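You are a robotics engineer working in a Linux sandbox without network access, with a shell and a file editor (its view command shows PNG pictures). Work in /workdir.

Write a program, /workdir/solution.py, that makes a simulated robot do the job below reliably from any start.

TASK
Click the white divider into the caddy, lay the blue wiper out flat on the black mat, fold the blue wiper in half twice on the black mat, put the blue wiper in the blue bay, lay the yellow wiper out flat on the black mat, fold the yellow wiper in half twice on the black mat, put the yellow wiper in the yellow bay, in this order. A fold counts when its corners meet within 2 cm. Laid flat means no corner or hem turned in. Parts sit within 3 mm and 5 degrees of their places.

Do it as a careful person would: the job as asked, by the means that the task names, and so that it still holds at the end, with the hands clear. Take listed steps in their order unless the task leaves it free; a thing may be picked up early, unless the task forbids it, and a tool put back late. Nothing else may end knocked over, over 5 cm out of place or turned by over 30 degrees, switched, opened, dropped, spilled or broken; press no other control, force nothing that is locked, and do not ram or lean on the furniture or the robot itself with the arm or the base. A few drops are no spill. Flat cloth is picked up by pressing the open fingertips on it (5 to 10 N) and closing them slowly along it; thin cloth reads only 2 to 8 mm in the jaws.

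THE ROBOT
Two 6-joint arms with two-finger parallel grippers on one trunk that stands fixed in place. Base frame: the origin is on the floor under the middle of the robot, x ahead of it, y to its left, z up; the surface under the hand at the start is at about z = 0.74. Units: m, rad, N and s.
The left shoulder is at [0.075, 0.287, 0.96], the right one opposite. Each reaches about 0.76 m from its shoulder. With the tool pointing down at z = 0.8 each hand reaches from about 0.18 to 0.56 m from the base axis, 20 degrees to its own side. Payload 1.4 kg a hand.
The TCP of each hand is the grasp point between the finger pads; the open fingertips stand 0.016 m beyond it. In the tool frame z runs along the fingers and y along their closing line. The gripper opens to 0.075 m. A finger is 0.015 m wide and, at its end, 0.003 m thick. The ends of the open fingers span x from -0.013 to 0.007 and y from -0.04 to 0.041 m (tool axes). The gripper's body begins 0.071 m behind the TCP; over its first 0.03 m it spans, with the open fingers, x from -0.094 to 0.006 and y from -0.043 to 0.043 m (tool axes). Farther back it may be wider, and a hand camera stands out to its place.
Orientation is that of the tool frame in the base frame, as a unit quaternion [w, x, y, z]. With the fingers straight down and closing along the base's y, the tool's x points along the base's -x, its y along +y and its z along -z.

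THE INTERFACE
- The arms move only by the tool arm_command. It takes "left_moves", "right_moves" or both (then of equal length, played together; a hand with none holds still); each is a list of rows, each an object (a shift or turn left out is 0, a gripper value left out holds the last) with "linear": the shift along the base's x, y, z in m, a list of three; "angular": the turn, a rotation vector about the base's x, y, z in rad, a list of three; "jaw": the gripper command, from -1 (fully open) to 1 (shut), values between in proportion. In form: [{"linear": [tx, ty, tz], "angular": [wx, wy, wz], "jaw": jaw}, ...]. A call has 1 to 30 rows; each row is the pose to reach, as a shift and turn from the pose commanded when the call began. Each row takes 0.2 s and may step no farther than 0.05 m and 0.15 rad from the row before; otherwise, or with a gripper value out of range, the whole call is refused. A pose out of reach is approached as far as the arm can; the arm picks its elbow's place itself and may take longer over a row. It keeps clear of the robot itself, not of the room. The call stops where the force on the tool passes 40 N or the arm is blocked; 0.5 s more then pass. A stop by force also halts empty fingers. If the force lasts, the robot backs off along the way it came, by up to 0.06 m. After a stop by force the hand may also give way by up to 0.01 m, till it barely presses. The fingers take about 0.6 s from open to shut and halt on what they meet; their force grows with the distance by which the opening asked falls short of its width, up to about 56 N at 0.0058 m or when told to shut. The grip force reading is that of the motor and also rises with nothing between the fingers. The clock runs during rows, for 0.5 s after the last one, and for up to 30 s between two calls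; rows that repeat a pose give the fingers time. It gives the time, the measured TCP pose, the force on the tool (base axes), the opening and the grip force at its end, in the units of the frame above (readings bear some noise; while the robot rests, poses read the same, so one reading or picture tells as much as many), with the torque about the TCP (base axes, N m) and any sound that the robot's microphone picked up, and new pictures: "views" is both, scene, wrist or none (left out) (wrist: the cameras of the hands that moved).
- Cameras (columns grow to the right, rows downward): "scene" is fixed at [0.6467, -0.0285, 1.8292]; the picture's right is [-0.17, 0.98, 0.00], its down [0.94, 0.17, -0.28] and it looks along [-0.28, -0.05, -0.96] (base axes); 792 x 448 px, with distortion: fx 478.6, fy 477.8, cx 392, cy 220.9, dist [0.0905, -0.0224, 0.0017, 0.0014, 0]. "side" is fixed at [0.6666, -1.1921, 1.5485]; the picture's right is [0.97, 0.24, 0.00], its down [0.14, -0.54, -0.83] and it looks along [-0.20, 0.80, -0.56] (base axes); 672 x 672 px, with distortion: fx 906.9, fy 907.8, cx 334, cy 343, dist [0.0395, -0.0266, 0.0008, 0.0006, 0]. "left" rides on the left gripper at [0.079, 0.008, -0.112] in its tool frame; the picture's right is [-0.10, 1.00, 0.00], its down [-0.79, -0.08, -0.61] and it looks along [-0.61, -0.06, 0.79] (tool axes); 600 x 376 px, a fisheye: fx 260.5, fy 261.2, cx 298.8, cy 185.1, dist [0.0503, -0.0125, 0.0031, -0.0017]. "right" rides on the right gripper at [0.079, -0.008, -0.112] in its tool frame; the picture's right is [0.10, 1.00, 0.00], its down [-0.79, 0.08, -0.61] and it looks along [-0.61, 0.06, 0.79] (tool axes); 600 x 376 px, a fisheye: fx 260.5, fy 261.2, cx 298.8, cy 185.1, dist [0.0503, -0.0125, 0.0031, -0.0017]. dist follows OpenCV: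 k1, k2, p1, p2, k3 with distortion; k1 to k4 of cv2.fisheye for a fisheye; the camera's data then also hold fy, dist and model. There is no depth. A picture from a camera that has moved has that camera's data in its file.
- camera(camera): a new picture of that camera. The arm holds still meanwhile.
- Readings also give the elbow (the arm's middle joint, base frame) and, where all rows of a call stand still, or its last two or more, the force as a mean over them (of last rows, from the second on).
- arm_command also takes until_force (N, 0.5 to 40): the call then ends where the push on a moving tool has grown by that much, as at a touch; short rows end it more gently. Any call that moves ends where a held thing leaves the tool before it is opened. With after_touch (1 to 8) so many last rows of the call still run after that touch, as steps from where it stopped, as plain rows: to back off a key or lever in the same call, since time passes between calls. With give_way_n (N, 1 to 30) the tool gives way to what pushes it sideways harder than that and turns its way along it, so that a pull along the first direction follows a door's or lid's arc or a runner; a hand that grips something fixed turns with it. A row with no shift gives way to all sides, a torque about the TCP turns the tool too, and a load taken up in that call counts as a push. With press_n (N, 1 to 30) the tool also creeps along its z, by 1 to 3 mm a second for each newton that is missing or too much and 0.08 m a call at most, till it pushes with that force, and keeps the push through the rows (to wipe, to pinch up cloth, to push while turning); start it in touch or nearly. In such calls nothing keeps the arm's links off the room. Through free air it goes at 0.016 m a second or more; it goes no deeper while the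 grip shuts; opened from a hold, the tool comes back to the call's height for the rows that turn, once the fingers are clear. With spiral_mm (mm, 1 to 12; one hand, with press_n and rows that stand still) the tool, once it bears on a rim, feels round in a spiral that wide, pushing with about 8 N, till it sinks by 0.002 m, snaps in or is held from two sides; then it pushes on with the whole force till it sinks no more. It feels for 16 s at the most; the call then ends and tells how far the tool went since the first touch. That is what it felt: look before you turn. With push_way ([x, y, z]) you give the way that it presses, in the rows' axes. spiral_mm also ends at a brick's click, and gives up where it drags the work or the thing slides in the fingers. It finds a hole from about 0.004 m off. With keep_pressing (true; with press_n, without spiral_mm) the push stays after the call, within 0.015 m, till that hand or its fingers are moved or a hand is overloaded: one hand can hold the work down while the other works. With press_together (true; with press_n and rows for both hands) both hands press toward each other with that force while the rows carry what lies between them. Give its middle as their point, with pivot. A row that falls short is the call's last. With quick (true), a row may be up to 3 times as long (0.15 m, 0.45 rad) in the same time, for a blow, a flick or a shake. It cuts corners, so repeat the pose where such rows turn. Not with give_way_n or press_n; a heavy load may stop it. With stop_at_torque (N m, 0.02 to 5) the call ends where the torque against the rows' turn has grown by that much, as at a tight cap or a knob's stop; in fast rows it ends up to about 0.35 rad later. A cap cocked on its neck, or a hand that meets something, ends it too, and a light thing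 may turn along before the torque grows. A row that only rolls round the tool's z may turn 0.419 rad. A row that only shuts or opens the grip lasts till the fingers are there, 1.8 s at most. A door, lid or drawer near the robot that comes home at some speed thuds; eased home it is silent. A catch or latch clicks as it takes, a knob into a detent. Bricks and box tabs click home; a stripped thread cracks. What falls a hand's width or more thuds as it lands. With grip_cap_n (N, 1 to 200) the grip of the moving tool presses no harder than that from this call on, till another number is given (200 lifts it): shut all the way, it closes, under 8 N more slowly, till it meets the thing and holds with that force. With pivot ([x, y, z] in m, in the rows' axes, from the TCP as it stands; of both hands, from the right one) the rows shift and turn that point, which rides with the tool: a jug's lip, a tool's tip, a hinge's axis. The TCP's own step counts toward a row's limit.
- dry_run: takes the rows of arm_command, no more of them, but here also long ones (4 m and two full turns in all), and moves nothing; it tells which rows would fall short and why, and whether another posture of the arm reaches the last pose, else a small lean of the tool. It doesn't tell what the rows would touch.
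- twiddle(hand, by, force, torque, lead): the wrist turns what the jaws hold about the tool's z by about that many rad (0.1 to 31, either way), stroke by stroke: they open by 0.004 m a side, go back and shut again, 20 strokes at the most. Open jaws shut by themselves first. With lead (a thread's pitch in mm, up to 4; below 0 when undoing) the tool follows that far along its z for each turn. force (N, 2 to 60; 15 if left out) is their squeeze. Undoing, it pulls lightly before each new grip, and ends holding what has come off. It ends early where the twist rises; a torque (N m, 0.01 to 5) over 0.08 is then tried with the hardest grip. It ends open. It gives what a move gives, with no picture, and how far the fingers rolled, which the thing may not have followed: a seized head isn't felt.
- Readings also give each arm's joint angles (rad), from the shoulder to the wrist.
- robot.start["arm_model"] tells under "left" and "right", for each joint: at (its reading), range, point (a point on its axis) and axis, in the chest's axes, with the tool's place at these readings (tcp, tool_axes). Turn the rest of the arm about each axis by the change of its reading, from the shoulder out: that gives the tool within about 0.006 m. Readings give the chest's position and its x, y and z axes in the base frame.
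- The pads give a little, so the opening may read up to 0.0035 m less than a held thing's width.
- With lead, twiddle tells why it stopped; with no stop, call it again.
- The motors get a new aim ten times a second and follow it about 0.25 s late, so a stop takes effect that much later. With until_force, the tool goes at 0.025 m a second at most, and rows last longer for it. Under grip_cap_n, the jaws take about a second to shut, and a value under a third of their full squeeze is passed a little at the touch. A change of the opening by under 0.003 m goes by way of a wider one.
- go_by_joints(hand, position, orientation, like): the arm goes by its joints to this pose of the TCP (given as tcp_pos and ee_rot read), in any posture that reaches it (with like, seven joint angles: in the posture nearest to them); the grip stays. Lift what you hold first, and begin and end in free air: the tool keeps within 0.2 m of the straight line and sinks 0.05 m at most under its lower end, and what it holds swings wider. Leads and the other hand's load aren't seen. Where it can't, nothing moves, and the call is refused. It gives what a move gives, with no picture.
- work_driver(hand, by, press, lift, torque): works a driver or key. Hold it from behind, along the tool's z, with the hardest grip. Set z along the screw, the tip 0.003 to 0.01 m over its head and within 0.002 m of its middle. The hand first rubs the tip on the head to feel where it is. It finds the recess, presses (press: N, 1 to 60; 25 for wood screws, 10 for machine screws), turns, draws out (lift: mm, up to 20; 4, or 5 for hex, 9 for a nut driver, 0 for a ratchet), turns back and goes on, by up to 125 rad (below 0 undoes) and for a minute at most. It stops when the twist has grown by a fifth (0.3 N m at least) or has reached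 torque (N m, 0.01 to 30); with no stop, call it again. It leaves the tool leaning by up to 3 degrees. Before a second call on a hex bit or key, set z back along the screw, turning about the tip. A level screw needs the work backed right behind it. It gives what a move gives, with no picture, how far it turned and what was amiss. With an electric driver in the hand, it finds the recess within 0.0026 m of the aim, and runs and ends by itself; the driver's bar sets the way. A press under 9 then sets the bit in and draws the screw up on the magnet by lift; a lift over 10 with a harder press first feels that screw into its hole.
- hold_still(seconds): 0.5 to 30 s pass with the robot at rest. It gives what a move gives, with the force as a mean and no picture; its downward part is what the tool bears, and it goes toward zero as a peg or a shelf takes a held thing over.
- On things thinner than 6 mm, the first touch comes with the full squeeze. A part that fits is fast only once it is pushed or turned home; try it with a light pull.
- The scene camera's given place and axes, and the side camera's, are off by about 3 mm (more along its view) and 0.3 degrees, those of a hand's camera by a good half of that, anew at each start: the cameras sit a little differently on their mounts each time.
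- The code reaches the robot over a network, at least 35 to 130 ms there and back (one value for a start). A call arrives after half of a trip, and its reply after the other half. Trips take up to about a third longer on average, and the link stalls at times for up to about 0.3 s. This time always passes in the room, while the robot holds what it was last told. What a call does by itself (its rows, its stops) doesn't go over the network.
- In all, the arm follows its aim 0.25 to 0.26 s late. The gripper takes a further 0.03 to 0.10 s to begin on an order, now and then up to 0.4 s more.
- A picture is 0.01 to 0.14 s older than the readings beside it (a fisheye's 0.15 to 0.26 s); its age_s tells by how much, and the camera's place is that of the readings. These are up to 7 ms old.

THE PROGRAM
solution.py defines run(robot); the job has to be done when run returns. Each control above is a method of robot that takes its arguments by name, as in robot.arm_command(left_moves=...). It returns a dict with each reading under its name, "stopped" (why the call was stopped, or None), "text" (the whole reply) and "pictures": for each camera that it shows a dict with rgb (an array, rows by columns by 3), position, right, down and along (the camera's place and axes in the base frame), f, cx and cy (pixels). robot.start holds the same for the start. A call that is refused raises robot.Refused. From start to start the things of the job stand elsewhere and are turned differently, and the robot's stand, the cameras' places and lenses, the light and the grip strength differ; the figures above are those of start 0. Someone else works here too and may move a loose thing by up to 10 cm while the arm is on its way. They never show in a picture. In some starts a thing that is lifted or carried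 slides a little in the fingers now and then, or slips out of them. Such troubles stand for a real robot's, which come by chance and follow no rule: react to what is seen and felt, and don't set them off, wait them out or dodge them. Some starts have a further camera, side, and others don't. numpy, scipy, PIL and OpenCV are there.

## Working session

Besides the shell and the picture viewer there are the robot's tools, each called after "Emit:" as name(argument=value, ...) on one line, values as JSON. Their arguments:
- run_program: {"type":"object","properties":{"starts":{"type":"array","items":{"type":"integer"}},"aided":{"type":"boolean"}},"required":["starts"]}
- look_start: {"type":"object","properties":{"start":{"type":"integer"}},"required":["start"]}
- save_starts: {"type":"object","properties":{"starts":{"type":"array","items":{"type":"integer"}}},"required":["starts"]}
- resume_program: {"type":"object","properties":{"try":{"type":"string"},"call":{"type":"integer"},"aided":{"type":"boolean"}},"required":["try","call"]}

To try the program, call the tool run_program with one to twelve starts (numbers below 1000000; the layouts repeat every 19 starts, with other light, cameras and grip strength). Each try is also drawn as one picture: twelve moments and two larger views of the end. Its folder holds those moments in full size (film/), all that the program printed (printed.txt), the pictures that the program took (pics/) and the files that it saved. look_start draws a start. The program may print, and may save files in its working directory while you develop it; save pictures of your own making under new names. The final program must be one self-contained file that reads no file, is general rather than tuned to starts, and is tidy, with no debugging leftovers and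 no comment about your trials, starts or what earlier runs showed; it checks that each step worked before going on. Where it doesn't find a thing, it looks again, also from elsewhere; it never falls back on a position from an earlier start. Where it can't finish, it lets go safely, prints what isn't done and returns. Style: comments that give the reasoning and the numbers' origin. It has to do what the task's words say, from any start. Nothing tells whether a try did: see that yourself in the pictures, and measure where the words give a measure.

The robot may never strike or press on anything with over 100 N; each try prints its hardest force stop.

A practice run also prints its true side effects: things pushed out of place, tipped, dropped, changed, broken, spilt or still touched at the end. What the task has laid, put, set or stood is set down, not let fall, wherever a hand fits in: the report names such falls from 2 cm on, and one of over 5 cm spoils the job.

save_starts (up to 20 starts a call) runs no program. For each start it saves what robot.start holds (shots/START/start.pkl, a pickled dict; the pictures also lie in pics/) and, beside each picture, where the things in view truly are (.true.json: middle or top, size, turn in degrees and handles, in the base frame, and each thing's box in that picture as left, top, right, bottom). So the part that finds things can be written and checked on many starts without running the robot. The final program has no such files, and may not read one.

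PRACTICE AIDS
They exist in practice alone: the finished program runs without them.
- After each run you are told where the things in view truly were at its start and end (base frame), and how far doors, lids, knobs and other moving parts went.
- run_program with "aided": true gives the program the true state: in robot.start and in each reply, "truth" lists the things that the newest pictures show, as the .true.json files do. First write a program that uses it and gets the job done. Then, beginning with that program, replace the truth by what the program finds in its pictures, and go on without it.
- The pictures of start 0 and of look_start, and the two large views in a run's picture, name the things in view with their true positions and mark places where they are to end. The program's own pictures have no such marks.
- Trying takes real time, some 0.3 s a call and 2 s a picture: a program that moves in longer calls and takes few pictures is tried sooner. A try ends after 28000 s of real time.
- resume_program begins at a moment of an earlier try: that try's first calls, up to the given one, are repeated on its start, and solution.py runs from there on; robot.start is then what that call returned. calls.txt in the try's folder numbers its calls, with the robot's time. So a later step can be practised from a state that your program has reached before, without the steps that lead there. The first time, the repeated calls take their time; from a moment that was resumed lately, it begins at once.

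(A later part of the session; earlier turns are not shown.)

```bash
cd /workdir; cat parts/10_geometry.py parts/30_arms.py parts/40_bench.py
```

```text
import itertools
import re

import cv2
import numpy as np
from scipy.ndimage import binary_fill_holes, gaussian_filter1d, maximum_filter1d
from scipy.spatial.transform import Rotation

# ----------------------------------------------------------------------------------------------
# Geometry and cameras. Lengths are in m; headings and tilts are in degrees.
# ----------------------------------------------------------------------------------------------

TABLE_Z = 0.74  # from the robot's description
UP = np.array([0.0, 0.0, 1.0])
norm = np.linalg.norm


class Trouble(Exception):
    """A step could not be done."""


def need(result, otherwise):
    """Pass a result on, or end the step where there is none."""
    if result is None or result is False or result is np.False_:
        raise Trouble(otherwise)
    return result


def listed(item):
    return item if isinstance(item, list) else [item]


def wrap(angle, period=360):
    return (angle + period / 2) % period - period / 2


def heading(v):
    return np.degrees(np.arctan2(v[1], v[0]))


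def toward(angle):
    return np.array([np.cos(np.radians(angle)), np.sin(np.radians(angle)), 0.0])


def spun(v, angle):
    return Rotation.from_euler("z", angle, degrees=True).apply(v)


def unit(v):
    return np.asarray(v, float) / (norm(v) + 1e-12)


def at(point, z):
    return np.array([point[0], point[1], z])


def mix(a, b, share):
    return a + (b - a) * share


def rectangle(middle, length, width, angle):
    """Corners, anticlockwise, of a level rectangle whose length lies along the heading."""
    u, v = toward(angle) * length / 2, toward(angle + 90) * width / 2
    return middle + np.array([-u - v, u - v, u + v, v - u])


def depth_inside(polygon, points):
    """How far each point lies inside a convex anticlockwise polygon (below 0: outside)."""
    a = np.asarray(polygon)[:, :2]
    along = np.roll(a, -1, axis=0) - a
    inward = np.column_stack([-along[:, 1], along[:, 0]]) / norm(along, axis=1)[:, None]
    return (np.asarray(points)[..., :2] @ inward.T - (a * inward).sum(1)).min(-1)


def project(cam, points):
    """Pixels of points in the base frame, by OpenCV's two lens models."""
    d = np.asarray(points, float) - cam["position"]
    x, y, z = d @ cam["right"], d @ cam["down"], d @ cam["along"]
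    k = cam.get("dist", np.zeros(5))
    if cam.get("model") == "fisheye":
        r = np.hypot(x, y) + 1e-12
        t = np.arctan2(r, z)
        t2 = t * t
        s = t * (1 + t2 * (k[0] + t2 * (k[1] + t2 * (k[2] + t2 * k[3])))) / r
        u, v = x * s, y * s
    else:
        a, b = x / z, y / z
        r2 = a * a + b * b
        s = 1 + r2 * (k[0] + r2 * (k[1] + r2 * k[4]))
        u = a * s + 2 * k[2] * a * b + k[3] * (r2 + 2 * a * a)
        v = b * s + k[2] * (r2 + 2 * b * b) + 2 * k[3] * a * b
    return np.stack([cam["f"] * u + cam["cx"], cam.get("fy", cam["f"]) * v + cam["cy"]], -1)


def sample(image, pixels):
    pixels = pixels.astype(np.float32)
    return cv2.remap(image, pixels[..., 0], pixels[..., 1], cv2.INTER_LINEAR)


def displaced(cam, error, pivot):
    """The camera turned by the rotation vector error[:3] about pivot and shifted by error[3:]."""
    turn = Rotation.from_rotvec(error[:3]).as_matrix()
    axes = {name: turn @ cam[name] for name in ("right", "down", "along")}
    return dict(cam, position=pivot + turn @ (cam["position"] - pivot) + error[3:], **axes)


class TopView:
    """A picture redrawn on a level plane: rows run along the base's x, columns along its y."""

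    def __init__(self, cam, low, high, z, pitch):
        self.low, self.z, self.pitch = np.asarray(low[:2], float), z, pitch
        self.points = self.grid(low, high, z, pitch)
        pixels = project(cam, self.points)
        self.rgb = sample(cam["rgb"].astype(np.float32), pixels)
        self.seen = sample(cam["clear"].astype(np.float32), pixels) > 0.99
        self.seen &= (self.points - cam["position"]) @ cam["along"] > 0

    @staticmethod
    def grid(low, high, z, pitch):
        x, y = np.meshgrid(np.arange(low[0], high[0], pitch), np.arange(low[1], high[1], pitch),
                           indexing="ij")
        return np.stack([x, y, np.full_like(x, z)], -1)

    def place(self, cells):
        """Base-frame points of OpenCV (column, row) cells."""
        xy = self.low + np.reshape(cells, (-1, 2))[:, ::-1] * self.pitch
        return np.column_stack([xy, np.full(len(xy), self.z)])

    def cell(self, points):
        return ((np.asarray(points)[..., :2] - self.low) / self.pitch)[..., ::-1]


# ----------------------------------------------------------------------------------------------
# The arms. A pose is (place of the fingertips, orientation of the tool).
# ----------------------------------------------------------------------------------------------

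HANDS = ("left", "right")
SIDE = {"left": 1, "right": -1}
TIP = np.array([-0.003, 0.0, 0.016])  # middle of the fingers' ends, from the TCP, in tool axes
OPEN = 0.075
POINT_DOWN = Rotation.from_matrix(np.diag([-1.0, 1.0, -1.0]))
# Link lengths and joint ranges, read off robot.start["arm_model"].
SHOULDER_OUT, SHOULDER_Z, UPPER_ARM, FOREARM, WRIST_LINK = 0.02, 0.96, 0.264, 0.2522, 0.074
WRIST_FROM_TCP = np.array([-0.0442, 0.0, -0.1665])
MOST_TWIST = 104  # the wrist rolls by 118 degrees either way; leaning the tool uses up the rest
# The hand's camera hangs under a tool that leans outward: at this tilt it clears the table by 2 cm.
LOW_TILT = 38
TRAVEL_Z = TABLE_Z + 0.075  # the divider and a crumpled wiper stand up to 66 mm high


def tool(yaw, tilt=0.0):
    """Fingers down, closing across the heading yaw, their tips leaning that way by tilt."""
    return Rotation.from_euler("ZY", [yaw, -tilt], degrees=True) * POINT_DOWN


def yaw_and_tilt(turn):
    across, fingers = turn.as_matrix().T[1:]
    yaw = wrap(heading(across) - 90)
    return yaw, np.degrees(np.arctan2(fingers @ toward(yaw), -fingers[2]))


def hands_apart(poses):
    """Whether two grippers keep clear, each taken as 6 cm balls round body, camera and wrist."""
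    balls = np.array([(-0.055, 0, -0.09), (0, 0, -0.09), (0.06, 0, -0.115), WRIST_FROM_TCP])
    one, other = (tip + turn.apply(balls - TIP) for tip, turn in poses)
    return norm(one[:, None] - other, axis=-1).min() > 0.12


class Hand:
    """One arm's reach, and what its camera has shown about the error of its readings."""

    # The error (rotation vector, shift) is taken as offsets of the six joints, plus the scene
    # camera's own offset, plus a part that changes over a hand's width, plus the gears' play.
    JOINT_SPREAD = np.radians([1.5, 2.5, 3.5, 4.0, 1.5, 2.5]) ** 2
    FRAME_SPREAD = np.diag([0.006] * 3 + [0.006] * 3) ** 2
    LOCAL_SPREAD = np.diag([0.005] * 3 + [0.002] * 3) ** 2
    PLAY_SPREAD = np.diag([0.003] * 3 + [0.0015] * 3) ** 2

    def __init__(self, name, start):
        self.name = name
        self.base = at(start["arm_model"][name]["point"][0], SHOULDER_Z)
        self.sightings, self.weights = [], []

    def posture(self, tip, turn):
        """Inverse kinematics: least room to a joint's end (rad), the joints' axes and places."""
        axes = turn.as_matrix()
        wrist = tip + axes @ (WRIST_FROM_TCP - TIP)
        out = unit(at(wrist - self.base, 0))
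        across = np.array([-out[1], out[0], 0.0])
        pitch = np.arctan2(axes[:, 2] @ out, axes[2, 2]) % (2 * np.pi)
        shoulder = self.base + SHOULDER_OUT * out
        knuckle = wrist - WRIST_LINK * (np.sin(pitch) * out + np.cos(pitch) * UP)
        span = knuckle - shoulder
        cosine = (span @ span - UPPER_ARM ** 2 - FOREARM ** 2) / (2 * UPPER_ARM * FOREARM)
        bend = np.arccos(min(max(cosine, -1), 1))
        lift = np.arctan2(span @ out, span[2]) - np.arctan2(FOREARM * np.sin(bend),
                                                            UPPER_ARM + FOREARM * np.cos(bend))
        elbow = shoulder + UPPER_ARM * (np.sin(lift) * out + np.cos(lift) * UP)
        swing = np.sin(pitch) * UP - np.cos(pitch) * out
        # The elbow reads 0.24 rad when straight; it is kept 0.3 rad short of that singularity.
        room = min(bend - 0.3, 2.814 - bend, 2.059 - lift, 1.535 + lift,
                   1.535 - abs(pitch - lift - bend - 0.24),
                   2.059 - np.arccos(min(max(-axes[:, 0] @ swing, -1), 1)))
        return (room, np.array([UP, across, across, across, swing, axes[:, 2]]),
                np.array([self.base, shoulder, elbow, knuckle, wrist, wrist]))

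    def bearing(self, point):
        return heading(point - self.base)

    def least_tilt(self, tip, yaw, least=0):
        """The least tilt with which the fingertips reach a place, or None."""
        if self.bearing(tip) * SIDE[self.name] < -57:
            return None  # farther across, the forearm would meet the trunk
        if abs(yaw - self.bearing(tip)) > MOST_TWIST:
            return None
        most = min(80, LOW_TILT + 250 * max(tip[2] - TABLE_Z - 0.01, 0))
        error = self.error(tip, tool(yaw, least))
        read_tip, undo = tip - error[3:], Rotation.from_rotvec(-error[:3])
        for tilt in np.arange(min(least, most), most + 1, 2):
            if self.posture(read_tip, undo * tool(yaw, tilt))[0] > 0.13:
                return tilt
        return None

    def pose(self, tip, yaw, least=0):
        tilt = self.least_tilt(tip, yaw, least)
        return tip, tool(yaw, max(least, LOW_TILT) if tilt is None else tilt)

    def leaning(self, tip, turn):
        """The pose with its fingertips leant outward just as far as the reach needs."""
        axis = toward(self.bearing(tip) - 90)
        for angle in np.radians(np.arange(0, 62, 2)):
            pose = tip, Rotation.from_rotvec(angle * axis) * turn
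            if self.posture(*self.corrected(pose, -1))[0] > 0.13:
                break
        return pose

    def _features(self, tip, turn):
        _, axes, places = self.posture(tip, turn)
        jacobian = np.hstack([axes, np.cross(axes, tip - places)]).T
        return jacobian, np.concatenate([tip / 0.12, turn.as_matrix().ravel() / 1.2])

    def _kinship(self, a, b):
        near = np.exp(-0.5 * np.sum((a[1] - b[1]) ** 2))
        return (a[0] * self.JOINT_SPREAD) @ b[0].T + self.FRAME_SPREAD + near * self.LOCAL_SPREAD

    def error(self, tip, turn):
        """The expected error of the readings at a pose (Gaussian process regression)."""
        if not self.sightings:
            return np.zeros(6)
        here = self._features(tip, turn)
        error = sum(self._kinship(here, s[0]) @ w for s, w in zip(self.sightings, self.weights))
        # The play stays as last seen so long as the hand has hardly moved.
        still = np.exp(-0.5 * np.sum((here[1] - self.sightings[-1][0][1]) ** 2) / 0.6 ** 2)
        return error + still * self.PLAY_SPREAD @ self.weights[-1]

    def learn(self, tip, turn, error, spread):
        self.sightings = self.sightings[-19:] + [(self._features(tip, turn), error, spread)]
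        matrix = np.block([[self._kinship(a[0], b[0]) + (a is b) * (a[2] + self.PLAY_SPREAD)
                            for b in self.sightings] for a in self.sightings])
        errors = np.concatenate([s[1] for s in self.sightings])
        self.weights = np.linalg.solve(matrix, errors).reshape(-1, 6)

    def corrected(self, pose, sign):
        """From a read pose to the true one (sign 1), or back (sign -1)."""
        error = sign * self.error(*pose)
        return pose[0] + error[3:], Rotation.from_rotvec(error[:3]) * pose[1]


class Arms:
    """Moves the hands to true poses and gives pictures with true camera places."""

    def __init__(self, robot):
        self.robot, self.reply = robot, robot.start
        self.hand = {name: Hand(name, robot.start) for name in HANDS}
        self.commanded = {name: self.read(name) for name in HANDS}
        self.landmarks = self.grey_patch = None
        self.tint = {}

    def read(self, name):
        w, x, y, z = self.reply[name + "_ee_rot"]
        turn = Rotation.from_quat([x, y, z, w])
        return self.reply[name + "_tcp_pos"] + turn.apply(TIP), turn

    def where(self, name):
        return self.hand[name].corrected(self.read(name), 1)

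    def gap(self, name):
        return self.reply[name + "_finger_gap"]

    def squeeze(self, name):
        return self.reply[name + "_grasp_force"]

    def heard(self):
        return self.reply["text"].partition("heard:")[2].partition("\n")[0]

    def push(self, name):
        """How hard the hand bears on what is under it."""
        return self.reply.get(name + "_mean force", self.reply[name + "_force"])[2]

    def play(self, rows, views=None, **options):
        """Play each hand's rows of (fingertips, orientation, opening), given as they are read.

        Tells whether all of them were reached.
        """
        if "press_n" in options:
            options["push_way"] = [0, 0, -1]  # along leaning fingers it would skid
        while all(rows.values()):
            call = dict(options)
            for name in rows:
                tip, turn = self.commanded[name]
                moves = call[name + "_moves"] = []
                for to, to_turn, gap in rows[name][:30]:
                    shift = to - to_turn.apply(TIP) - tip + turn.apply(TIP)
                    moves.append({"linear": shift.tolist(),
                                  "angular": (to_turn * turn.inv()).as_rotvec().tolist()})
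                    if gap is not None:
                        moves[-1]["jaw"] = float(np.clip(1 - 2 * gap / OPEN, -1, 1))
                    self.commanded[name] = to, to_turn
                if views and len(rows[name]) <= 30:
                    call["views"] = views
            self.reply = self.robot.arm_command(**call)
            text = self.reply["text"]
            short = bool(self.reply["stopped"]) or "out of reach" in text
            if short or "press_n" in options:
                self.settle(rows)
            # Cloth that only settles in the jaws stops a call too; the caller checks its grip.
            stirred = re.search(r"stopped in row (\d+).*left the tool", text)
            if short and not stirred:
                return False
            rows = {name: r[int(stirred[1]) if stirred else 30:] for name, r in rows.items()}
            if stirred and all(rows.values()):  # the arm was behind its rows when it stopped
                bridge = self.rows_through({name: r[0][:2] for name, r in rows.items()}, 0.2, None)
                rows = {name: bridge[name][:-1] + rows[name] for name in rows}
        return True

    def rows_through(self, ways, speed, gap):
        rows, last = {name: [] for name in ways}, dict(self.commanded)
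        gaps = gap if isinstance(gap, dict) else dict.fromkeys(ways, gap)
        for stage in zip(*map(listed, ways.values())):
            goal = dict(zip(ways, stage))
            shift = {name: goal[name][0] - last[name][0] for name in ways}
            swing = {name: (goal[name][1] * last[name][1].inv()).as_rotvec() for name in ways}
            # A row lasts 0.2 s and may turn 0.15 rad.
< truncated lines 344-363 >
...est for name, r in rows.items()}, **options)

    def travel(self, goals, **options):
        """Go to poses in arcs round the shoulders, high enough to pass over everything."""
        ways = {}
        for name, (goal, goal_turn) in goals.items():
            hand, ends = self.hand[name], (self.where(name), (goal, goal_turn))
            floor = TRAVEL_Z if norm((goal - ends[0][0])[:2]) > 0.03 else 0
            ends = np.array([(hand.bearing(tip), norm((tip - hand.base)[:2]), max(tip[2], floor),
                              *yaw_and_tilt(turn)) for tip, turn in ends])
            ends[:, 3] = ends[:, 0] + np.clip(wrap(ends[:, 3] - ends[:, 0]), -MOST_TWIST, MOST_TWIST)
            ways[name] = [hand.leaning(at(hand.base + radius * toward(bearing), z), tool(yaw, tilt))
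                          for bearing, radius, z, yaw, tilt in np.linspace(*ends, 5)]
            ways[name].append((goal, goal_turn))
        done = self.move(ways, speed=0.22, rest=1, **options)
        self.settle(goals)
        return done

    def untangle(self, name, tip, turn):
        """Let the robot find its own way to a pose, where a straight one has failed."""
        try:
            self.reply = self.robot.go_by_joints(hand=name, position=(tip - turn.apply(TIP)).tolist(),
                                                 orientation=np.roll(turn.as_quat(), 1).tolist())
        except self.robot.Refused as refusal:
            print(f"The {name} arm finds no way: {refusal}")
        self.settle([name])

    def stay(self, names, gaps, **options):
        """Hold the pose for one row for each opening in gaps (None leaves the fingers be)."""
        return self.play({name: [(*self.commanded[name], gap) for gap in gaps] for name in names},
                         **options)

    def rise(self, names, height, **options):
        """Lift straight up, leaning the tool only where the reach needs it."""
        poses = {name: self.where(name) for name in names}
        done = self.move({name: self.hand[name].leaning(tip + height * UP, turn)
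                          for name, (tip, turn) in poses.items()}, **options)
        self.settle(names)
        return done

    def settle(self, names):
        """In free air the arm rests where it is told: this sheds what pressing left unknown."""
        self.commanded.update({name: self.read(name) for name in names})

    def picture(self, camera):
        """The picture that came with the last move, or a new one, without its colour cast."""
        cam = self.reply["pictures"].pop(camera, None)
        cam = dict(cam or self.robot.camera(camera=camera)["pictures"][camera])
        cam["clear"] = np.ones(cam["rgb"].shape[:2], bool)
        if camera in HANDS:
            cam["clear"] = clear_of_gripper(cam, *self.read(camera), self.gap(camera))
        if camera not in self.tint and self.grey_patch is not None:
            seen = sample(cam["rgb"] * cam["clear"][..., None], project(cam, self.grey_patch))
            grey = seen[(seen.min(-1) > 25) & (seen.min(-1) > 0.7 * seen.max(-1))]
            if len(grey) > 400:
                self.tint[camera] = np.float32(grey.mean() / grey.mean(0))
        cam["rgb"] = cam["rgb"] * self.tint.get(camera, np.ones(3, np.float32))
        return cam

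    def look(self, name, landmarks=None):
        """A picture of the hand's camera at its true place; the hand learns from it."""
        cam, hand, (tip, turn) = self.picture(name), self.hand[name], self.read(name)
        guess = hand.error(tip, turn)
        edges = (landmarks or self.landmarks)(displaced(cam, guess, tip)["position"])
        # Unseen, the hand may be 6 degrees (30 pixels) off; later, a degree or two.
        angle, shift, reaches = 0.06, 0.012, (30, 20, 10, 5, 3, 3)
        if len(hand.sightings) > 1:
            angle, shift, reaches = 0.015, 0.006, (12, 7, 4, 3)
        error, information, fitted = fit_edges(lambda x: displaced(cam, x, tip), edge_layers(cam),
                                               edges, guess,
                                               np.diag([angle] * 3 + [shift] * 3) ** 2, reaches)
        if len(fitted) >= 35:
            hand.learn(tip, turn, error, np.linalg.inv(information / 2 + np.eye(6) * 100))
        cam["located"] = len(fitted) >= 100
        if not cam["located"]:
            error = hand.error(tip, turn)
        cam["hand"] = tip + error[3:], Rotation.from_rotvec(error[:3]) * turn
        return displaced(cam, error, tip)


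def clear_of_gripper(cam, tip, turn, gap):
    """The pixels of a hand's camera that lie inside its image circle and beside the gripper."""
    g = gap / 2
    # Hulls, in tool axes, that just cover a finger and the gripper's body in the picture.
    finger = np.array([(0.004, g - 0.001, 0.018), (0.004, g + 0.005, 0.018),
                       (0.008, g + 0.013, -0.03), (0.012, g + 0.021, -0.068),
                       (0.004, g + 0.02, -0.082), (-0.055, g - 0.002, -0.068),
                       (0.008, g - 0.001, -0.068)])
    body = [(0.008, s * y, z) for s in (1, -1)
            for y, z in ((0.044, -0.071), (0, -0.071), (0.04, -0.095), (0.03, -0.125))]
    clear = np.zeros(cam["rgb"].shape[:2], np.uint8)
    cv2.circle(clear, (round(cam["cx"]), round(cam["cy"])), clear.shape[1] // 2 - 2, 1, -1)
    for solid in (finger, finger * [1, -1, 1], body):
        pixels = project(cam, tip + turn.apply(solid - TIP))
        cv2.fillConvexPoly(clear, cv2.convexHull(pixels.astype(np.int32)), 0)
    return clear > 0


# ----------------------------------------------------------------------------------------------
# The rigid things on the bench. Their sizes were measured on the parts themselves.
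# ----------------------------------------------------------------------------------------------

MAT_SIZE, MAT_Z = (0.43, 0.40), TABLE_Z + 0.003
CADDY_SIZE, CADDY_FLOOR_Z, CADDY_RIM_Z = (0.374, 0.184), TABLE_Z + 0.004, TABLE_Z + 0.036
LABEL_SIZE, LABEL_Z = (0.15, 0.15), TABLE_Z + 0.007  # one on each bay's floor
BAYS = {"blue": -0.096, "yellow": 0.096}  # from the caddy's middle along its length
BENCH_LOW, BENCH_HIGH = (0.1, -0.85), (1.0, 0.8)  # a little more than the two arms can reach
PARKED = {name: (np.array([0.11, 0.57 * SIDE[name], 0.93]), tool(65 * SIDE[name]))
          for name in HANDS}  # beside the robot, where no arm hides the bench


def seek(view, score, angles):
    """Place, heading and value of the best match of a pattern of rectangles.

    score(mean) gives the pattern's value at each cell, where mean(image, size, ahead, aside)
    is the image's mean over a rectangle that lies so far from the cell in the pattern's axes.
    """
    def mean(image, size, ahead=0.0, aside=0.0):
        cells = int(np.hypot(abs(ahead) + size[0] / 2, abs(aside) + size[1] / 2) / view.pitch) + 1
        x, y = np.mgrid[-cells:cells + 1, -cells:cells + 1] * view.pitch
        c, s, _ = toward(angle)
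        inside = np.minimum(size[0] / 2 - np.abs(c * x + s * y - ahead),
                            size[1] / 2 - np.abs(c * y - s * x - aside))
        kernel = np.clip(inside / view.pitch + 0.5, 0, 1)
        return cv2.filter2D(image.astype(np.float32), -1, kernel / kernel.sum())

    best = (None, None, -np.inf)
    for angle in angles:
        value = score(mean)
        cell = np.unravel_index(value.argmax(), value.shape)
        if value[cell] > best[2]:
            best = (view.points[cell], float(angle), float(value[cell]))
    return best


def morph(mask, operation, cells):
    disc = cv2.getStructuringElement(cv2.MORPH_ELLIPSE, (2 * cells + 1,) * 2)
    return cv2.morphologyEx(mask.astype(np.uint8), operation, disc) > 0


def fit_level(cam, edges, middle, reaches=(6, 4, 3, 2)):
    """How far edges must be shifted and turned about middle to fit, and how many then do."""
    def cam_of(x):
        return displaced(cam, -np.array([0, 0, x[2], x[0], x[1], 0]), middle + at(x, 0))

    x, _, fitted = fit_edges(cam_of, edge_layers(cam), edges, np.zeros(3),
                             np.diag([0.02, 0.02, 0.1]) ** 2, reaches)
    return at(x, 0), np.degrees(x[2]), fitted


class Bench:
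    """Where the table top, the mat and the caddy are."""

    def __init__(self, cam):
        view = TopView(cam, BENCH_LOW, BENCH_HIGH, MAT_Z, 0.005)
        green = morph(greenish(view.rgb, 0.06) & view.seen, cv2.MORPH_OPEN, 2)
        if green.sum() * view.pitch ** 2 < 0.1:
            raise Trouble("the table top is not in view")
        dark = (view.rgb.max(-1) < 0.65 * np.median(view.rgb[green, 1])) & view.seen
        dark = np.where(coloured(view.rgb), 0.7, dark)  # a wiper may be lying on it
        rim = np.add(MAT_SIZE, 0.1)
        middle, angle, _ = seek(view, lambda mean: mean(dark, MAT_SIZE) + 2 * mean(green, rim)
                                - 2 * mean(green, MAT_SIZE), range(-90, 90, 3))
        shift, turn, fitted = fit_level(cam, self._mat_edges(middle, angle), middle)
        if len(fitted) < 80:  # of about 200 points round the mat
            raise Trouble("the mat is not in view")
        self.mat, self.mat_angle = middle + shift, angle + turn
        self.mat_outline = rectangle(self.mat, *MAT_SIZE, self.mat_angle)
        self.table, table_edges = self._table(cam, view.points, green)
        self.fixed_edges = np.vstack([self._mat_edges(self.mat, self.mat_angle), *table_edges])
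        self.caddy = self.caddy_angle = None
        self.empty_bays = list(BAYS)

    @staticmethod
    def _mat_edges(middle, angle):
        return edge_points(rectangle(middle, *MAT_SIZE, angle), False, GREEN_EDGE, 0.008)

    @staticmethod
    def _table(cam, points, green):
        """The outline of the table that the robot faces, and those of its sides that show."""
        spans = [values[counts > 0.25 * counts.max()][[0, -1]] for values, counts in
                 ((points[:, 0, 0], green.sum(1)), (points[0, :, 1], green.sum(0)))]
        outline = rectangle(at(np.mean(spans, 1), TABLE_Z), *np.ptp(spans, axis=1), 0)
        edges, sides = edge_points(outline, True, GREEN_EDGE, 0.015), []
        for quarter in range(4):
            side = edges[edges[:, 3:6] @ toward(90 * quarter) > 0.9]
            pivot = side[:, :3].mean(0)
            shift, turn, fitted = fit_level(cam, side, pivot)
            spin = Rotation.from_euler("z", turn, degrees=True)
            side[:, :3] = pivot + shift + spin.apply(side[:, :3] - pivot)
            if len(fitted) >= 20:
                sides.append(side[fitted.min():fitted.max() + 1])
        return outline, sides

    def caddy_edges(self, middle, angle, eye):
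        """The caddy's outline and its labels' borders, so far as the walls let eye see them."""
        middle = at(middle, LABEL_Z)
        walls = edge_points(rectangle(middle, *CADDY_SIZE, angle), False, GREEN_EDGE, 0.008)
        from_outside = ((eye - walls[:, :3]) * walls[:, 3:6]).sum(1) > 0
        walls[:, 2] = np.where(from_outside, TABLE_Z, CADDY_RIM_Z)
        bare = [middle + BAYS[colour] * toward(angle) for colour in self.empty_bays]
        labels = np.reshape([edge_points(rectangle(label, *LABEL_SIZE, angle), True, LABEL_EDGE, 0.005)
                             for label in bare], (-1, walls.shape[1]))
        at_rim = mix(labels[:, :3], eye, (CADDY_RIM_Z - LABEL_Z) / (eye[2] - LABEL_Z))
        in_sight = depth_inside(rectangle(middle, *CADDY_SIZE, angle), at_rim) > 0.007
        return np.vstack([walls, labels[in_sight]])

    def find_caddy(self, cam):
        """The caddy is a frame of dark walls round two labels; it heads to the yellow one."""
        view = TopView(cam, BENCH_LOW, BENCH_HIGH, mix(TABLE_Z, CADDY_RIM_Z, 0.5), 0.005)
        light = np.log(view.rgb.max(-1) + 20)
        light[~view.seen] = np.median(light[view.seen])
        length, width = CADDY_SIZE

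        def frame(mean):
            def wall(size, ahead, aside):
                inner, on, outer = (mean(light, size, ahead + d * np.sign(ahead),
                                         aside + d * np.sign(aside)) for d in (-0.04, -0.004, 0.02))
                return np.clip(np.minimum(inner, outer) - on, 0, 0.5)
            return sum(wall((0.008, 0.12), s * length / 2, 0) + wall((0.3, 0.008), 0, s * width / 2)
                       for s in (1, -1)) / 2

        middle, angle, value = seek(view, frame, range(-90, 90, 3))
        if value < 0.6:  # four plain walls give 1
            raise Trouble("the caddy is not in view")
        middle = at(middle, CADDY_FLOOR_Z)
        warmth = (view.rgb[..., 0] - view.rgb[..., 2]) * np.sign((view.points - middle)
                                                                 @ toward(angle))
        if warmth[depth_inside(rectangle(middle, *CADDY_SIZE, angle), view.points) > 0].sum() < 0:
            angle = wrap(angle + 180)
        shift, turn, _ = fit_level(cam, self.caddy_edges(middle, angle, cam["position"]), middle)
        self.caddy, self.caddy_angle = middle + shift, angle + turn

    def caddy_outline(self):
        return rectangle(self.caddy, *CADDY_SIZE, self.caddy_angle)

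    def bay(self, colour):
        return self.caddy + toward(self.caddy_angle) * BAYS[colour]

    def ground(self, point):
        if depth_inside(self.caddy_outline(), point) > 0:
            return LABEL_Z
        return MAT_Z if depth_inside(self.mat_outline, point) > 0 else TABLE_Z

    def caddy_landmarks(self, eye):
        return self.caddy_edges(self.caddy, self.caddy_angle, eye)

    def landmarks(self, eye):
        return np.vstack([self.fixed_edges, self.caddy_landmarks(eye)])


class Workplace:
    """The arms together with what they know of the bench."""

    def __init__(self, robot):
        self.arms = Arms(robot)
        self.bench = Bench(self.overview())
        self.arms.grey_patch = TopView.grid(self.bench.mat - 0.14, self.bench.mat + 0.14, MAT_Z,
                                            0.005)
        cam = self.overview()  # now without its colour cast
        self.bench = Bench(cam)
        self.bench.find_caddy(cam)
        self.arms.landmarks = self.bench.landmarks

    def park(self, names=HANDS, views=None):
        away = {name: PARKED[name] for name in names
                if norm(self.arms.where(name)[0] - PARKED[name][0]) > 0.05}
        if away and not self.arms.travel(away, views=views):
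            for name, pose in away.items():
                if not self.arms.travel({name: pose}):
                    self.arms.untangle(name, *pose)

    def overview(self):
        self.park(views="scene")
        return self.arms.picture("scene")

    def viewpoints(self, name):
        """Pictures in which to seek a thing: the scene camera's, then a hand's from high up."""
        yield self.overview()
        for yaw in (0, -45 * SIDE[name], 30 * SIDE[name]):
            tip = at(self.arms.hand[name].base + 0.3 * toward(yaw), TABLE_Z + 0.2)
            self.arms.travel({name: (tip, tool(yaw))}, gap=OPEN, views="wrist")
            yield self.arms.look(name)
```

```bash
cd /workdir; sed -n 205,235p parts/30_arms.py; cat parts/60_outline.py parts/70_handling.py parts/75_flat.py
```

```text
        rows, last = {name: [] for name in ways}, dict(self.commanded)
        gaps = gap if isinstance(gap, dict) else dict.fromkeys(ways, gap)
        for stage in zip(*map(listed, ways.values())):
            goal = dict(zip(ways, stage))
            shift = {name: goal[name][0] - last[name][0] for name in ways}
            swing = {name: (goal[name][1] * last[name][1].inv()).as_rotvec() for name in ways}
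            # A row lasts 0.2 s and may turn 0.15 rad.
            count = max(int(max(norm(shift[name]) / (0.2 * speed), norm(swing[name]) / 0.12))
                        for name in ways) + 1
            for name, share in itertools.product(ways, np.arange(1, count + 1) / count):
                rows[name].append((last[name][0] + share * shift[name],
                                   Rotation.from_rotvec(share * swing[name]) * last[name][1],
                                   gaps[name]))
            last = goal
        return rows

    def move(self, ways, **options):
        """Move hands together through true poses: ways holds a pose or a list for each hand."""
        return self.glide({name: [self.hand[name].corrected(pose, -1) for pose in listed(way)]
                           for name, way in ways.items()}, **options)

    def glide(self, ways, speed=0.15, gap=None, rest=0, **options):
        """The same for poses as they are read; rest rows at the end let the arm catch up."""
        rows = self.rows_through(ways, speed, gap)
        if options.get("views"):
            rest = max(rest, 3)  # the arm and the picture are each a quarter of a second late
        return self.play({name: r + r[-1:] * rest for name, r in rows.items()}, **options)

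    def travel(self, goals, **options):
        """Go to poses in arcs round the shoulders, high enough to pass over everything."""
        ways = {}
# ----------------------------------------------------------------------------------------------
# Seeing a wiper: a square of stiffish cloth, known by its colour and read by its outline.
# ----------------------------------------------------------------------------------------------

WIPER_SIDE, PLY = 0.285, 0.0025


def hue(view, colour):
    """How much of the colour each point has: in grey levels, and as 1 for cloth, 0 for the mat."""
    red, _, blue = np.moveaxis(cv2.GaussianBlur(view.rgb, (0, 0), 1), -1, 0)
    tint, usual = (blue - red, 0.44) if colour == "blue" else (red - blue, 0.66)
    return tint, tint / (blue + red + 20) / usual


def cloth_mask(view, colour):
    """Where a top view shows the colour, with the border halfway through the lens's blur."""
    tint, share = hue(view, colour)
    rough, blur = share > 0.57, round(0.003 / view.pitch)
    border = morph(rough, cv2.MORPH_GRADIENT, blur)
    full = cv2.dilate(tint, np.ones((2 * blur + 5,) * 2))
    return np.where(border, tint > 0.45 * full, rough) & view.seen


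class Corner:
    """A corner of an outline, with the directions in which its two edges leave it."""

    def __init__(self, points, index):
        # The edges are read from 6 to 24 mm off the corner, where the lens has not rounded them.
        edges = [points[(index + s * np.arange(3, 13)) % len(points)] for s in (1, -1)]
        self.ahead, self.back = (unit(np.polyfit(np.arange(10), e, 1)[0]) for e in edges)
        self.index, self.tip = index, points[index]
        self.angle = (heading(self.back) - heading(self.ahead)) % 360
        self.inward = heading(self.ahead) + self.angle / 2
        normals = np.cross(UP, [self.ahead, self.back])
        offsets = [(e - self.tip) @ n for e, n in zip(edges, normals)]
        beyond = np.linalg.lstsq(normals, np.mean(offsets, 1), rcond=0.2)[0]
        self.tip = self.tip + beyond
        # A corner of the cloth itself is square and pointed; the end of a pleat is round.
        self.doubt = (((self.angle - 90) / 22) ** 2 + (max(norm(beyond) - 0.002, 0) / 0.003) ** 2
                      + (np.std(offsets, 1).max() / 0.0008) ** 2)


class Outline:
    """What shows of a wiper from above."""

    STEP = 0.002

    def __init__(self, view, mask):
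        self.view, self.mask = view, mask
        self.share = mask.sum() * (view.pitch / WIPER_SIDE) ** 2  # 1 when it lies flat
        self.middle = view.points[mask].mean(0)
        self.depth = cv2.distanceTransform(mask.astype(np.uint8), cv2.DIST_L2, 5) * view.pitch
        contours, _ = cv2.findContours(mask.astype(np.uint8), cv2.RETR_EXTERNAL,
                                       cv2.CHAIN_APPROX_NONE)
        ring = gaussian_filter1d(view.place(max(contours, key=len)), 1.5, axis=0, mode="wrap")
        way = np.cumsum(norm(ring - np.roll(ring, 1, axis=0), axis=1))
        self.points = np.column_stack([np.interp(np.arange(0, way[-1], self.STEP), way, axis,
                                                 period=way[-1]) for axis in ring.T])
        ahead, back = (np.roll(self.points, s, axis=0) - self.points for s in (-8, 8))
        self.bend = wrap(heading(ahead.T) - heading(-back.T))  # anticlockwise: above 0 if convex
        peaks = (self.bend == maximum_filter1d(self.bend, 15, mode="wrap")) & (self.bend > 35)
        self.corners = [Corner(self.points, index) for index in np.flatnonzero(peaks)]

    @classmethod
    def find(cls, cam, bench, colour):
        """The wiper-sized patch of the colour nearest to the mat, outside the caddy, or None."""
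        low, high = BENCH_LOW, BENCH_HIGH
        for pitch in (0.003, 0.001):
            view = TopView(cam, low, high, MAT_Z + PLY, pitch)
            mask = cloth_mask(view, colour) & (depth_inside(bench.caddy_outline(), view.points) < 0)
            _, labels = cv2.connectedComponents(morph(mask, cv2.MORPH_OPEN, 2).astype(np.uint8))
            shares = np.bincount(labels.ravel())[1:] * (pitch / WIPER_SIDE) ** 2
            sized = 1 + np.flatnonzero((shares > 0.08) & (shares < 1.2))
            distances = [norm(view.points[labels == label].mean(0) - bench.mat) for label in sized]
            if min(distances, default=1) > 0.6:  # beyond that, it is somebody else's cloth
                return None
            patch = labels == sized[np.argmin(distances)]
            low, high = view.points[patch].min(0) - 0.06, view.points[patch].max(0) + 0.06
        return cls(view, binary_fill_holes(patch))

    def hems(self):
        """(doubt, corner, next corner) for stretches that may be a whole hem, likeliest first."""
        found = []
        for first, second in itertools.permutations(self.corners, 2):
            steps = (second.index - first.index) % len(self.points)
            short = WIPER_SIDE - steps * self.STEP  # waves take up some of its length
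            if -0.03 < short < 0.15:
                bend = np.roll(self.bend, -first.index)[10:steps - 9]
                kinks = (min(bend.min(), 0) / 30) ** 2 + (max(bend.max(), 0) / 60) ** 2
                found.append((first.doubt + second.doubt + kinks + (short / 0.06) ** 2,
                              first, second))
        return sorted(found, key=lambda hem: hem[0])


class Quad:
    """The four-cornered figure that a spread or folded wiper's outline makes.

    Its corners run anticlockwise: near right, far right, far left, near left.
    """

    def __init__(self, outline):
        points = outline.points
        middle, size, angle = cv2.minAreaRect(points[:, :2].astype(np.float32))
        corners = np.roll(rectangle(at(middle, points[0, 2]), *size, angle),
                          round(angle / 90), axis=0)
        for _ in range(2):
            corners = np.array([self._meeting(points, corners[i], corners[[i - 1, i - 3]])
                                for i in range(4)])
        self.corners, self.middle = corners, corners.mean(0)
        edges = np.roll(corners, -1, axis=0) - corners
        self.sides = norm(edges, axis=1)
        self.angle = np.average(wrap(heading(edges.T) - [0, 90, 180, 270]), weights=self.sides)
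        apart = norm(points[:, None] - corners, axis=-1)
        outs = np.array([toward(self.angle + 90 * i - 135) for i in range(4)])
        reach, aside = points @ outs.T, points @ np.cross(UP, outs).T
        # The outline's width 5 mm short of each tip: 15 mm with blur, twice that if turned in.
        self.bluntness = np.ma.array(aside, mask=reach < reach.max(0) - 0.005).ptp(0).filled()
        self.waviness = np.abs(depth_inside(corners, points[apart.min(1) > 0.025])).max(initial=0)

    @staticmethod
    def _meeting(points, corner, neighbours):
        """Where the two edges meet, read far enough from the corner to skip a turned-in tip."""
        normals, offsets = [], []
        for along in map(unit, neighbours - corner):
            across = np.cross(UP, along)
            s, t = (points - corner) @ along, (points - corner) @ across
            near = (s > 0.022) & (s < 0.07) & (np.abs(t) < 0.8 * s)
            slope, offset = np.polyfit(s[near], t[near], 1) if near.sum() > 9 else (0, 0)
            normals.append(across - np.clip(slope, -0.5, 0.5) * along)
            offsets.append(offset)
        return corner + np.linalg.lstsq(normals, offsets, rcond=None)[0]


# ----------------------------------------------------------------------------------------------
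# Handling cloth with the fingertips.
# ----------------------------------------------------------------------------------------------

PINCH = 0.04  # the least opening that gathers a ridge tall enough to hold
MARGIN = 0.016  # nearer to a hem, a closing finger slides off it
HOVER = 0.07  # from here a hand's camera sees both the cloth and enough landmarks
BITE = 0.028  # of a hem, this much makes a loop that holds, yet springs flat when let go


def lean(turn, way, angle):
    """The orientation with the wrist swung toward the heading way."""
    return Rotation.from_rotvec(toward(way + 90) * np.radians(angle)) * turn


class Scoop:
    """A grip on an edge: one finger pins the cloth, the other sweeps the edge up against it."""

    def __init__(self, pin, out, yaw, tilt, bite=BITE):
        self.pin, self.out, self.yaw, self.tilt = pin, out, yaw, tilt
        self.gap = bite + 0.012
        self.shut = pin, tool(yaw, tilt)

    def pose(self, misses):
        """Rolled by 2 degrees, the sweeping finger stands a ply lower than the other. A miss
        means that it rode over the edge, or else that the other did not pin: try both ways."""
        return (self.pin + toward(self.out) * self.gap / 2,
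                lean(self.shut[1], self.out, (2, 4, 0.5)[misses % 3]))


class Handling:
    """The moves from which a wiper's steps are made."""

    PLIES = 1

    def __init__(self, work, colour):
        self.work, self.arms, self.bench, self.colour = work, work.arms, work.bench, colour
        self.hand = work.arms.hand
        self.outline = self.other = self.doubted = None
        self.misses = dict.fromkeys(HANDS, 0)

    def see(self):
        for cam in self.work.viewpoints("left"):
            self.outline = Outline.find(cam, self.bench, self.colour)
            self.other = Outline.find(cam, self.bench, "yellow") if self.colour == "blue" else None
            if self.outline:
                return self.outline
        raise Trouble("it is nowhere to be seen")

    def on_mat(self, wish, length, width):
        """The place nearest to wish for a piece this size: on the mat, clear of the other wiper."""
        places = TopView.grid(wish - 0.25, wish + 0.25, MAT_Z, 0.005).reshape(-1, 3)
        corners = places[:, None] + rectangle(np.zeros(3), length, width, 0)
        lack = np.maximum(0.02 - depth_inside(self.bench.mat_outline, corners).min(1), 0)
        if self.other:
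            clear = np.abs(self.other.points[::4, :2] - places[:, None, :2]) - (length / 2, width / 2)
            lack += 0.5 * np.maximum(0.04 - clear.max(-1).min(-1), 0)
        return places[np.argmin(norm(places - wish, axis=1) + 6 * lack)]

    def lies_on_mat(self, quad):
        return depth_inside(self.bench.mat_outline, quad.corners).min() > 0.002

    def surface(self, point):
        return at(point, self.bench.ground(point) + PLY * (self.PLIES - 0.5))

    def still_there(self, cam, point):
        """Whether a hand's camera shows the cloth round a point as the outline has it."""
        view = TopView(cam, point - 0.04, point + 0.04, self.outline.view.z, 0.001)
        expected = sample(self.outline.mask.astype(np.float32), self.outline.view.cell(view.points))
        _, found = hue(view, self.colour)  # in the hand's shadow it falls to a third
        missing, extra = (morph(wrong & view.seen, cv2.MORPH_OPEN, 3).sum() / (view.seen.sum() + 1)
                          for wrong in ((found < 0.2) & (expected > 0.5),
                                        (found > 0.6) & (expected < 0.5)))
        print("TEST still", round(missing, 2), round(extra, 2))
        # Seen aslant, a heap also covers ground behind it. If the next overview shows the wiper
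        # where it was, the alarm is not believed again.
        unmoved = self.doubted is not None and norm(self.doubted - self.outline.middle) < 0.004
        if unmoved or (missing < 0.1 and extra < 0.2):
            return True
        self.doubted = self.outline.middle
        return False

    def touch(self, poses, gap, force):
        """Set the open fingertips on the cloth and press."""
        arms = self.arms
        over = {name: self.hand[name].leaning(tip + HOVER * UP, turn)
                for name, (tip, turn) in poses.items()}
        need(arms.travel(over, gap=gap, views="wrist"), "a hand could not get there")
        for name, (tip, _) in poses.items():
            cam = arms.look(name)
            need(self.outline is None or self.still_there(cam, tip), "it has been moved")
        down = {name: [self.hand[name].leaning(tip + height * UP, turn) for height in (0.015, 0.002)]
                for name, (tip, turn) in poses.items()}
        need(arms.move(down, speed=0.06), "a hand was blocked")
        arms.stay(poses, [None] * 4, press_n=force)

    def pinch(self, poses):
        self.touch(poses, PINCH, 7)
        self.arms.stay(poses, [PINCH * 2 / 3, PINCH / 3, 0, 0], press_n=7)
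        self.tighten(poses)
        self.check_grip(poses)

    def scoop(self, grips, hold=0.0, force=8):
        arms, rows = self.arms, {}
        self.touch({name: grip.pose(self.misses[name]) for name, grip in grips.items()},
                   {name: grip.gap for name, grip in grips.items()}, force)
        DEBUG("pressed", self, grips)
        for name, grip in grips.items():
            tip, turn = arms.commanded[name]
            rows[name] = [(tip - toward(grip.out) * 0.45 * (grip.gap - gap), turn, gap)
                          for gap in (*np.linspace(grip.gap, hold, 6)[1:], hold)]
        arms.play(rows, press_n=force)
        if not hold:
            self.tighten(grips)
        DEBUG("scooped", self, grips)
        self.misses.update({name: (self.misses[name] + 1) * (not self.holds(name)) for name in grips})
        self.check_grip(grips)

    def tighten(self, names):
        """Fingers that rub on the mat are slow: give them time to reach their full squeeze."""
        if min(map(self.arms.squeeze, names)) < 25:
            self.arms.stay(names, [0, 0])

    def holds(self, name):
        """Shut on a ridge of cloth the jaws read 2 mm, and under 0.5 mm on nothing."""
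        return self.arms.gap(name) > 0.0005

    def check_grip(self, names):
        need(all(map(self.holds, names)), "it is not in the fingers")

    def carry(self, ways, **options):
        need(self.arms.move(ways, **options), "a hand could not go on")
        self.check_grip(ways)

    def let_go(self, names, gap=0.05):
        self.arms.stay(names, [gap / 2, gap, gap])
        self.arms.rise(names, 0.05)

    def put_down(self):
        """Lower whatever a hand still holds to the bench, and free the hands."""
        arms = self.arms
        poses = {name: arms.where(name) for name in HANDS}
        busy = [name for name in HANDS if norm(poses[name][0] - PARKED[name][0]) > 0.05]
        holding = [name for name in busy if arms.gap(name) < 0.02
                   and poses[name][0][2] > TABLE_Z + 0.03]
        if holding:
            shift = self.bench.mat[0] - 0.07 - np.mean([poses[name][0][0] for name in holding])
            arms.move({name: self.hand[name].leaning(at(poses[name][0] + [shift, 0, 0], MAT_Z + 0.015),
                                                     tool(yaw_and_tilt(poses[name][1])[0], 15))
                       for name in holding}, speed=0.1)
        if busy:
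            arms.stay(busy, [0.02, 0.05, 0.05])
            arms.rise(busy, HOVER)

    def slide(self, paths, twists=0.0, gap=0.01):
        """Press lightly and push the cloth along: it clings to the pads more than to the mat."""
        ways = {}
        for name, path in paths.items():
            yaws = self.hand[name].bearing(np.mean(path, 0)) + twists * np.ones(len(path))
            ways[name] = [self.hand[name].pose(self.surface(place), yaw, 10)
                          for place, yaw in zip(path, yaws)]
        self.touch({name: way[0] for name, way in ways.items()}, gap, 3)
        sunk = {name: (self.arms.where(name)[0] - way[0][0]) * UP for name, way in ways.items()}
        self.arms.move({name: [(tip + sunk[name], turn) for tip, turn in way[1:]]
                        for name, way in ways.items()}, speed=0.05, press_n=3, rest=1)
        self.arms.rise(paths, HOVER)

    def turn(self, middle, goal, spots, angle):
        """Slide the whole wiper round by angle and its middle to goal, with a hand on each spot."""
        self.slide({name: [mix(middle, goal, share) + spun(spot - middle, share * angle)
                           for share in np.linspace(0, 1, 7)] for name, spot in zip(HANDS, spots)},
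                   np.linspace(-angle, angle, 7) / 2, gap=0.03)


class LayFlat(Handling):
    """Hang the wiper from the two ends of a hem, draw it out over the mat, and smooth it."""

    # Between the hands, and so far out that they can face each other clear of the trunk.
    PLACE = np.array([0.435, -0.03, MAT_Z])
    RELEASE = 0.028  # let go this high, a held hem has room to uncurl; the rest lies already

    def __init__(self, work, colour):
        super().__init__(work, colour)
        self.place = None
        self.best_share = 0
        self.tried = []  # outward headings of the hems that have been hung to no avail

    def run(self):
        unsmoothed = None
        for _ in range(12):
            outline = self.see()
            self.place = self.on_mat(self.PLACE, WIPER_SIDE, WIPER_SIDE)
            quad = Quad(outline)
            slack = WIPER_SIDE - quad.sides.min()
            opened = outline.share > 0.9 and quad.bluntness.max() < 0.024 and quad.waviness < 0.015
            print("TEST quad", round(outline.share, 3), (quad.sides * 1e3).round(), (quad.bluntness * 1e3).round(), round(quad.waviness * 1e3), round(quad.angle))
            if opened and slack < 0.009 and self.lies_on_mat(quad):
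                return
            try:
                # Slack that smoothing doesn't lessen is a pleat or a hem turned in.
                if opened and (unsmoothed is None or slack < unsmoothed - 0.003):
                    unsmoothed = slack
                    self.smooth(quad)
                else:
                    unsmoothed = None
                    self.spread()
            except Trouble as trouble:
                print(f"Laying the {self.colour} wiper flat: {trouble}; trying again.")
                self.put_down()
        raise Trouble("it does not lie flat")

    def spread(self):
        """Hang it from the likeliest hem, or first tow that hem to where both hands reach it."""
        if self.outline.share > self.best_share + 0.08:
            self.best_share, self.tried = self.outline.share, []
        options = []
        for doubt, first, second in self.outline.hems()[:6]:
            held, out = self.hem_grips(first, second), heading(second.tip - first.tip) - 90
            effort = 6 if not held else sum(grip.tilt + 80 - abs(yaw)
                                            for grip, yaw, _ in held.values()) / 70
            repeats = sum(abs(wrap(out - before)) < 45 for before in self.tried)
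            options.append((doubt + effort + 7 * repeats, first, second, held, out))
        _, first, second, held, out = min(need(options or None, "no hem shows"),
                                          key=lambda option: option[0])
        if held:
            turned = self.hang(held) - out
        elif norm(self.outline.middle - self.place) < 0.1 and abs(wrap(out, 180)) > 30:
            turned = self.swivel(-wrap(out, 180))
        else:
            turned = self.tow(first, second)
        self.tried = [before + turned for before in self.tried + [out] * bool(held)]

    def smooth(self, quad):
        """Slide the two corners that lack the most of their proper distance to their places."""
        middle, angle = (quad.middle, quad.angle) if self.lies_on_mat(quad) else (self.place, 0)
        # Only a little oversize: pulled harder on the bias, the weave would shear to a rhombus.
        square = rectangle(at(middle, quad.middle[2]), *[WIPER_SIDE + 0.005] * 2, angle)
        pair = max(([2, 1], [2, 0], [3, 1], [3, 0]), key=lambda pair:
                   norm(np.subtract(*square[pair])) - norm(np.subtract(*quad.corners[pair])))
        print("TEST smooth", pair)
        self.slide({name: np.array([quad.corners[i], square[i]])
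                    + 0.03 * unit(quad.middle - quad.corners[i]) for name, i in zip(HANDS, pair)})

    def corner_grips(self, name, corner, tilts=(10, 20, 30)):
        """The scoops with which a hand can take a corner: over either edge, or over its tip."""
        for skew, bite, aside in ((-45, BITE, -0.016), (0, 0.036, 0), (45, BITE, 0.016)):
            out = corner.inward + 180 + skew
            pin = self.surface(corner.tip - toward(out) * bite + toward(out + 90) * aside)
            if self.bench.ground(pin + toward(out) * (bite + 0.02)) < self.bench.ground(pin):
                continue  # the sweeping finger would catch on the mat's edge
            for yaw, least in itertools.product((wrap(out + 90), wrap(out - 90)), tilts):
                tilt = self.hand[name].least_tilt(pin + toward(out) * 0.033, yaw, least)
                if tilt is not None:
                    yield Scoop(pin, out, yaw, tilt, bite)

    def hem_grips(self, first, second):
        """For each hand (scoop, yaw once spread, distance from its corner along the hem), or None."""
        ends = sorted([(first, first.inward - 45), (second, second.inward + 45)],
                      key=lambda end: -end[0].tip[1])
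        if ends[0][0].tip[1] - ends[1][0].tip[1] < 0.1:
            return None
        options = [[(grip, wrap(grip.yaw - hem - 90 * SIDE[name]),
                     (grip.pin - corner.tip) @ toward(hem))
                    for grip in self.corner_grips(name, corner)
                    if -1 < wrap(grip.yaw - hem) * SIDE[name] < 91]
                   for name, (corner, hem) in zip(HANDS, ends)]
        pairs = [pair for pair in itertools.product(*options)
                 if hands_apart(grip.shut for grip, _, _ in pair)]
        # Hands that face each other hold the cloth in its own plane, so it hangs without pleats.
        best = min(pairs, key=lambda pair: sum(grip.tilt - abs(yaw) for grip, yaw, _ in pair),
                   default=None)
        return best and dict(zip(HANDS, best))

    def hang(self, held):
        grips = {name: grip for name, (grip, _, _) in held.items()}
        left, right = (grips[name].pin for name in HANDS)
        way = toward(0 if np.cross(left - right, self.outline.middle - right)[2] > 0 else 180)
        drop = WIPER_SIDE - 0.02  # what hangs below the fingertips
        end = self.place + way * (drop - WIPER_SIDE / 2)

        def path(*stations):
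            return {name: [self.hand[name].leaning(
                end + toward(90 * SIDE[name]) * (WIPER_SIDE / 2 - used) - way * back + UP * height,
                tool(yaw, 10)) for back, height in stations] for name, (_, yaw, used) in held.items()}

        print("TEST hang", [(round(yaw), round(grip.tilt)) for grip, yaw, _ in held.values()])
        self.scoop(grips)
        self.carry({name: self.hand[name].leaning(grip.pin + 0.05 * UP, grip.shut[1])
                    for name, grip in grips.items()}, speed=0.1)
        above = (end - self.outline.middle) @ way
        self.carry(path((above, 0.15), (above, drop + 0.03), (drop + 0.04, drop + 0.012)), speed=0.1,
                   rest=4)
        DEBUG("hung", self)
        self.carry(path((drop - 0.02, drop - 0.016), (0.03, 0.04), (0, self.RELEASE)), speed=0.08)
        self.let_go(HANDS)
        return heading(way)

    def swivel(self, angle):
        """Turn it where it lies, pressing at the two ends of a line through its middle."""
        outline = self.outline
        inner = outline.view.points[outline.depth > 0.6 * min(outline.depth.max(), 0.04)]
        spots = [inner[norm(inner - outline.middle - side * 0.1 * toward(90 - angle / 2),
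                            axis=1).argmin()] for side in (1, -1)]
        print("TEST swivel", round(angle))
        self.turn(outline.middle, self.place, spots, angle)
        return angle

    def tow(self, first, second):
        """Tow it by one corner, so that the hem trails across the mat between the hands."""
        options, middle = [], self.outline.middle
        goals = TopView.grid(self.place - 0.15, self.place + 0.151, MAT_Z, 0.03).reshape(-1, 3)
        for (corner, other), name in itertools.product(((first, second), (second, first)), HANDS):
            # The middle follows like a trailer, whose angle to the course dies away on a tractrix.
            pull, length = heading(corner.tip - middle), norm(corner.tip - middle) + 0.03
            askew = wrap(heading((goals - corner.tip).T) - pull)
            turns = askew - 2 * np.degrees(np.arctan(np.tan(np.radians(askew / 2)) * np.exp(
                -norm(goals - corner.tip, axis=1) / length)))
            ends = goals - [length * toward(pull + turn) for turn in turns]
            costs = (np.abs(wrap(heading(corner.tip - other.tip) + turns - 90, 180))
                     + 500 * norm(ends - self.place, axis=1) + 2 * np.maximum(np.abs(askew) - 60, 0))
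            for grip in self.corner_grips(name, corner, (10,)):
                for i in np.argsort(costs)[:25]:
                    tilt = self.hand[name].least_tilt(goals[i], grip.yaw + turns[i])
                    if tilt is not None:
                        skew = abs(wrap(grip.out - corner.inward - 180))
                        options.append((costs[i] + grip.tilt + (tilt + skew) / 2, name, grip,
                                        goals[i], turns[i]))
                        break
        _, name, grip, goal, turn = min(need(options or None, "no corner is within reach"),
                                        key=lambda option: option[0])
        print("TEST tow", name, round(grip.yaw), round(grip.tilt), goal[:2], round(turn))
        self.scoop({name: grip})
        self.carry({name: [self.hand[name].pose(mix(grip.pin, goal, share ** 2) + 0.02 * UP,
                                                grip.yaw + share * turn)
                           for share in np.linspace(0, 1, 4)]}, speed=0.1)
        self.let_go([name])
        return turn
```

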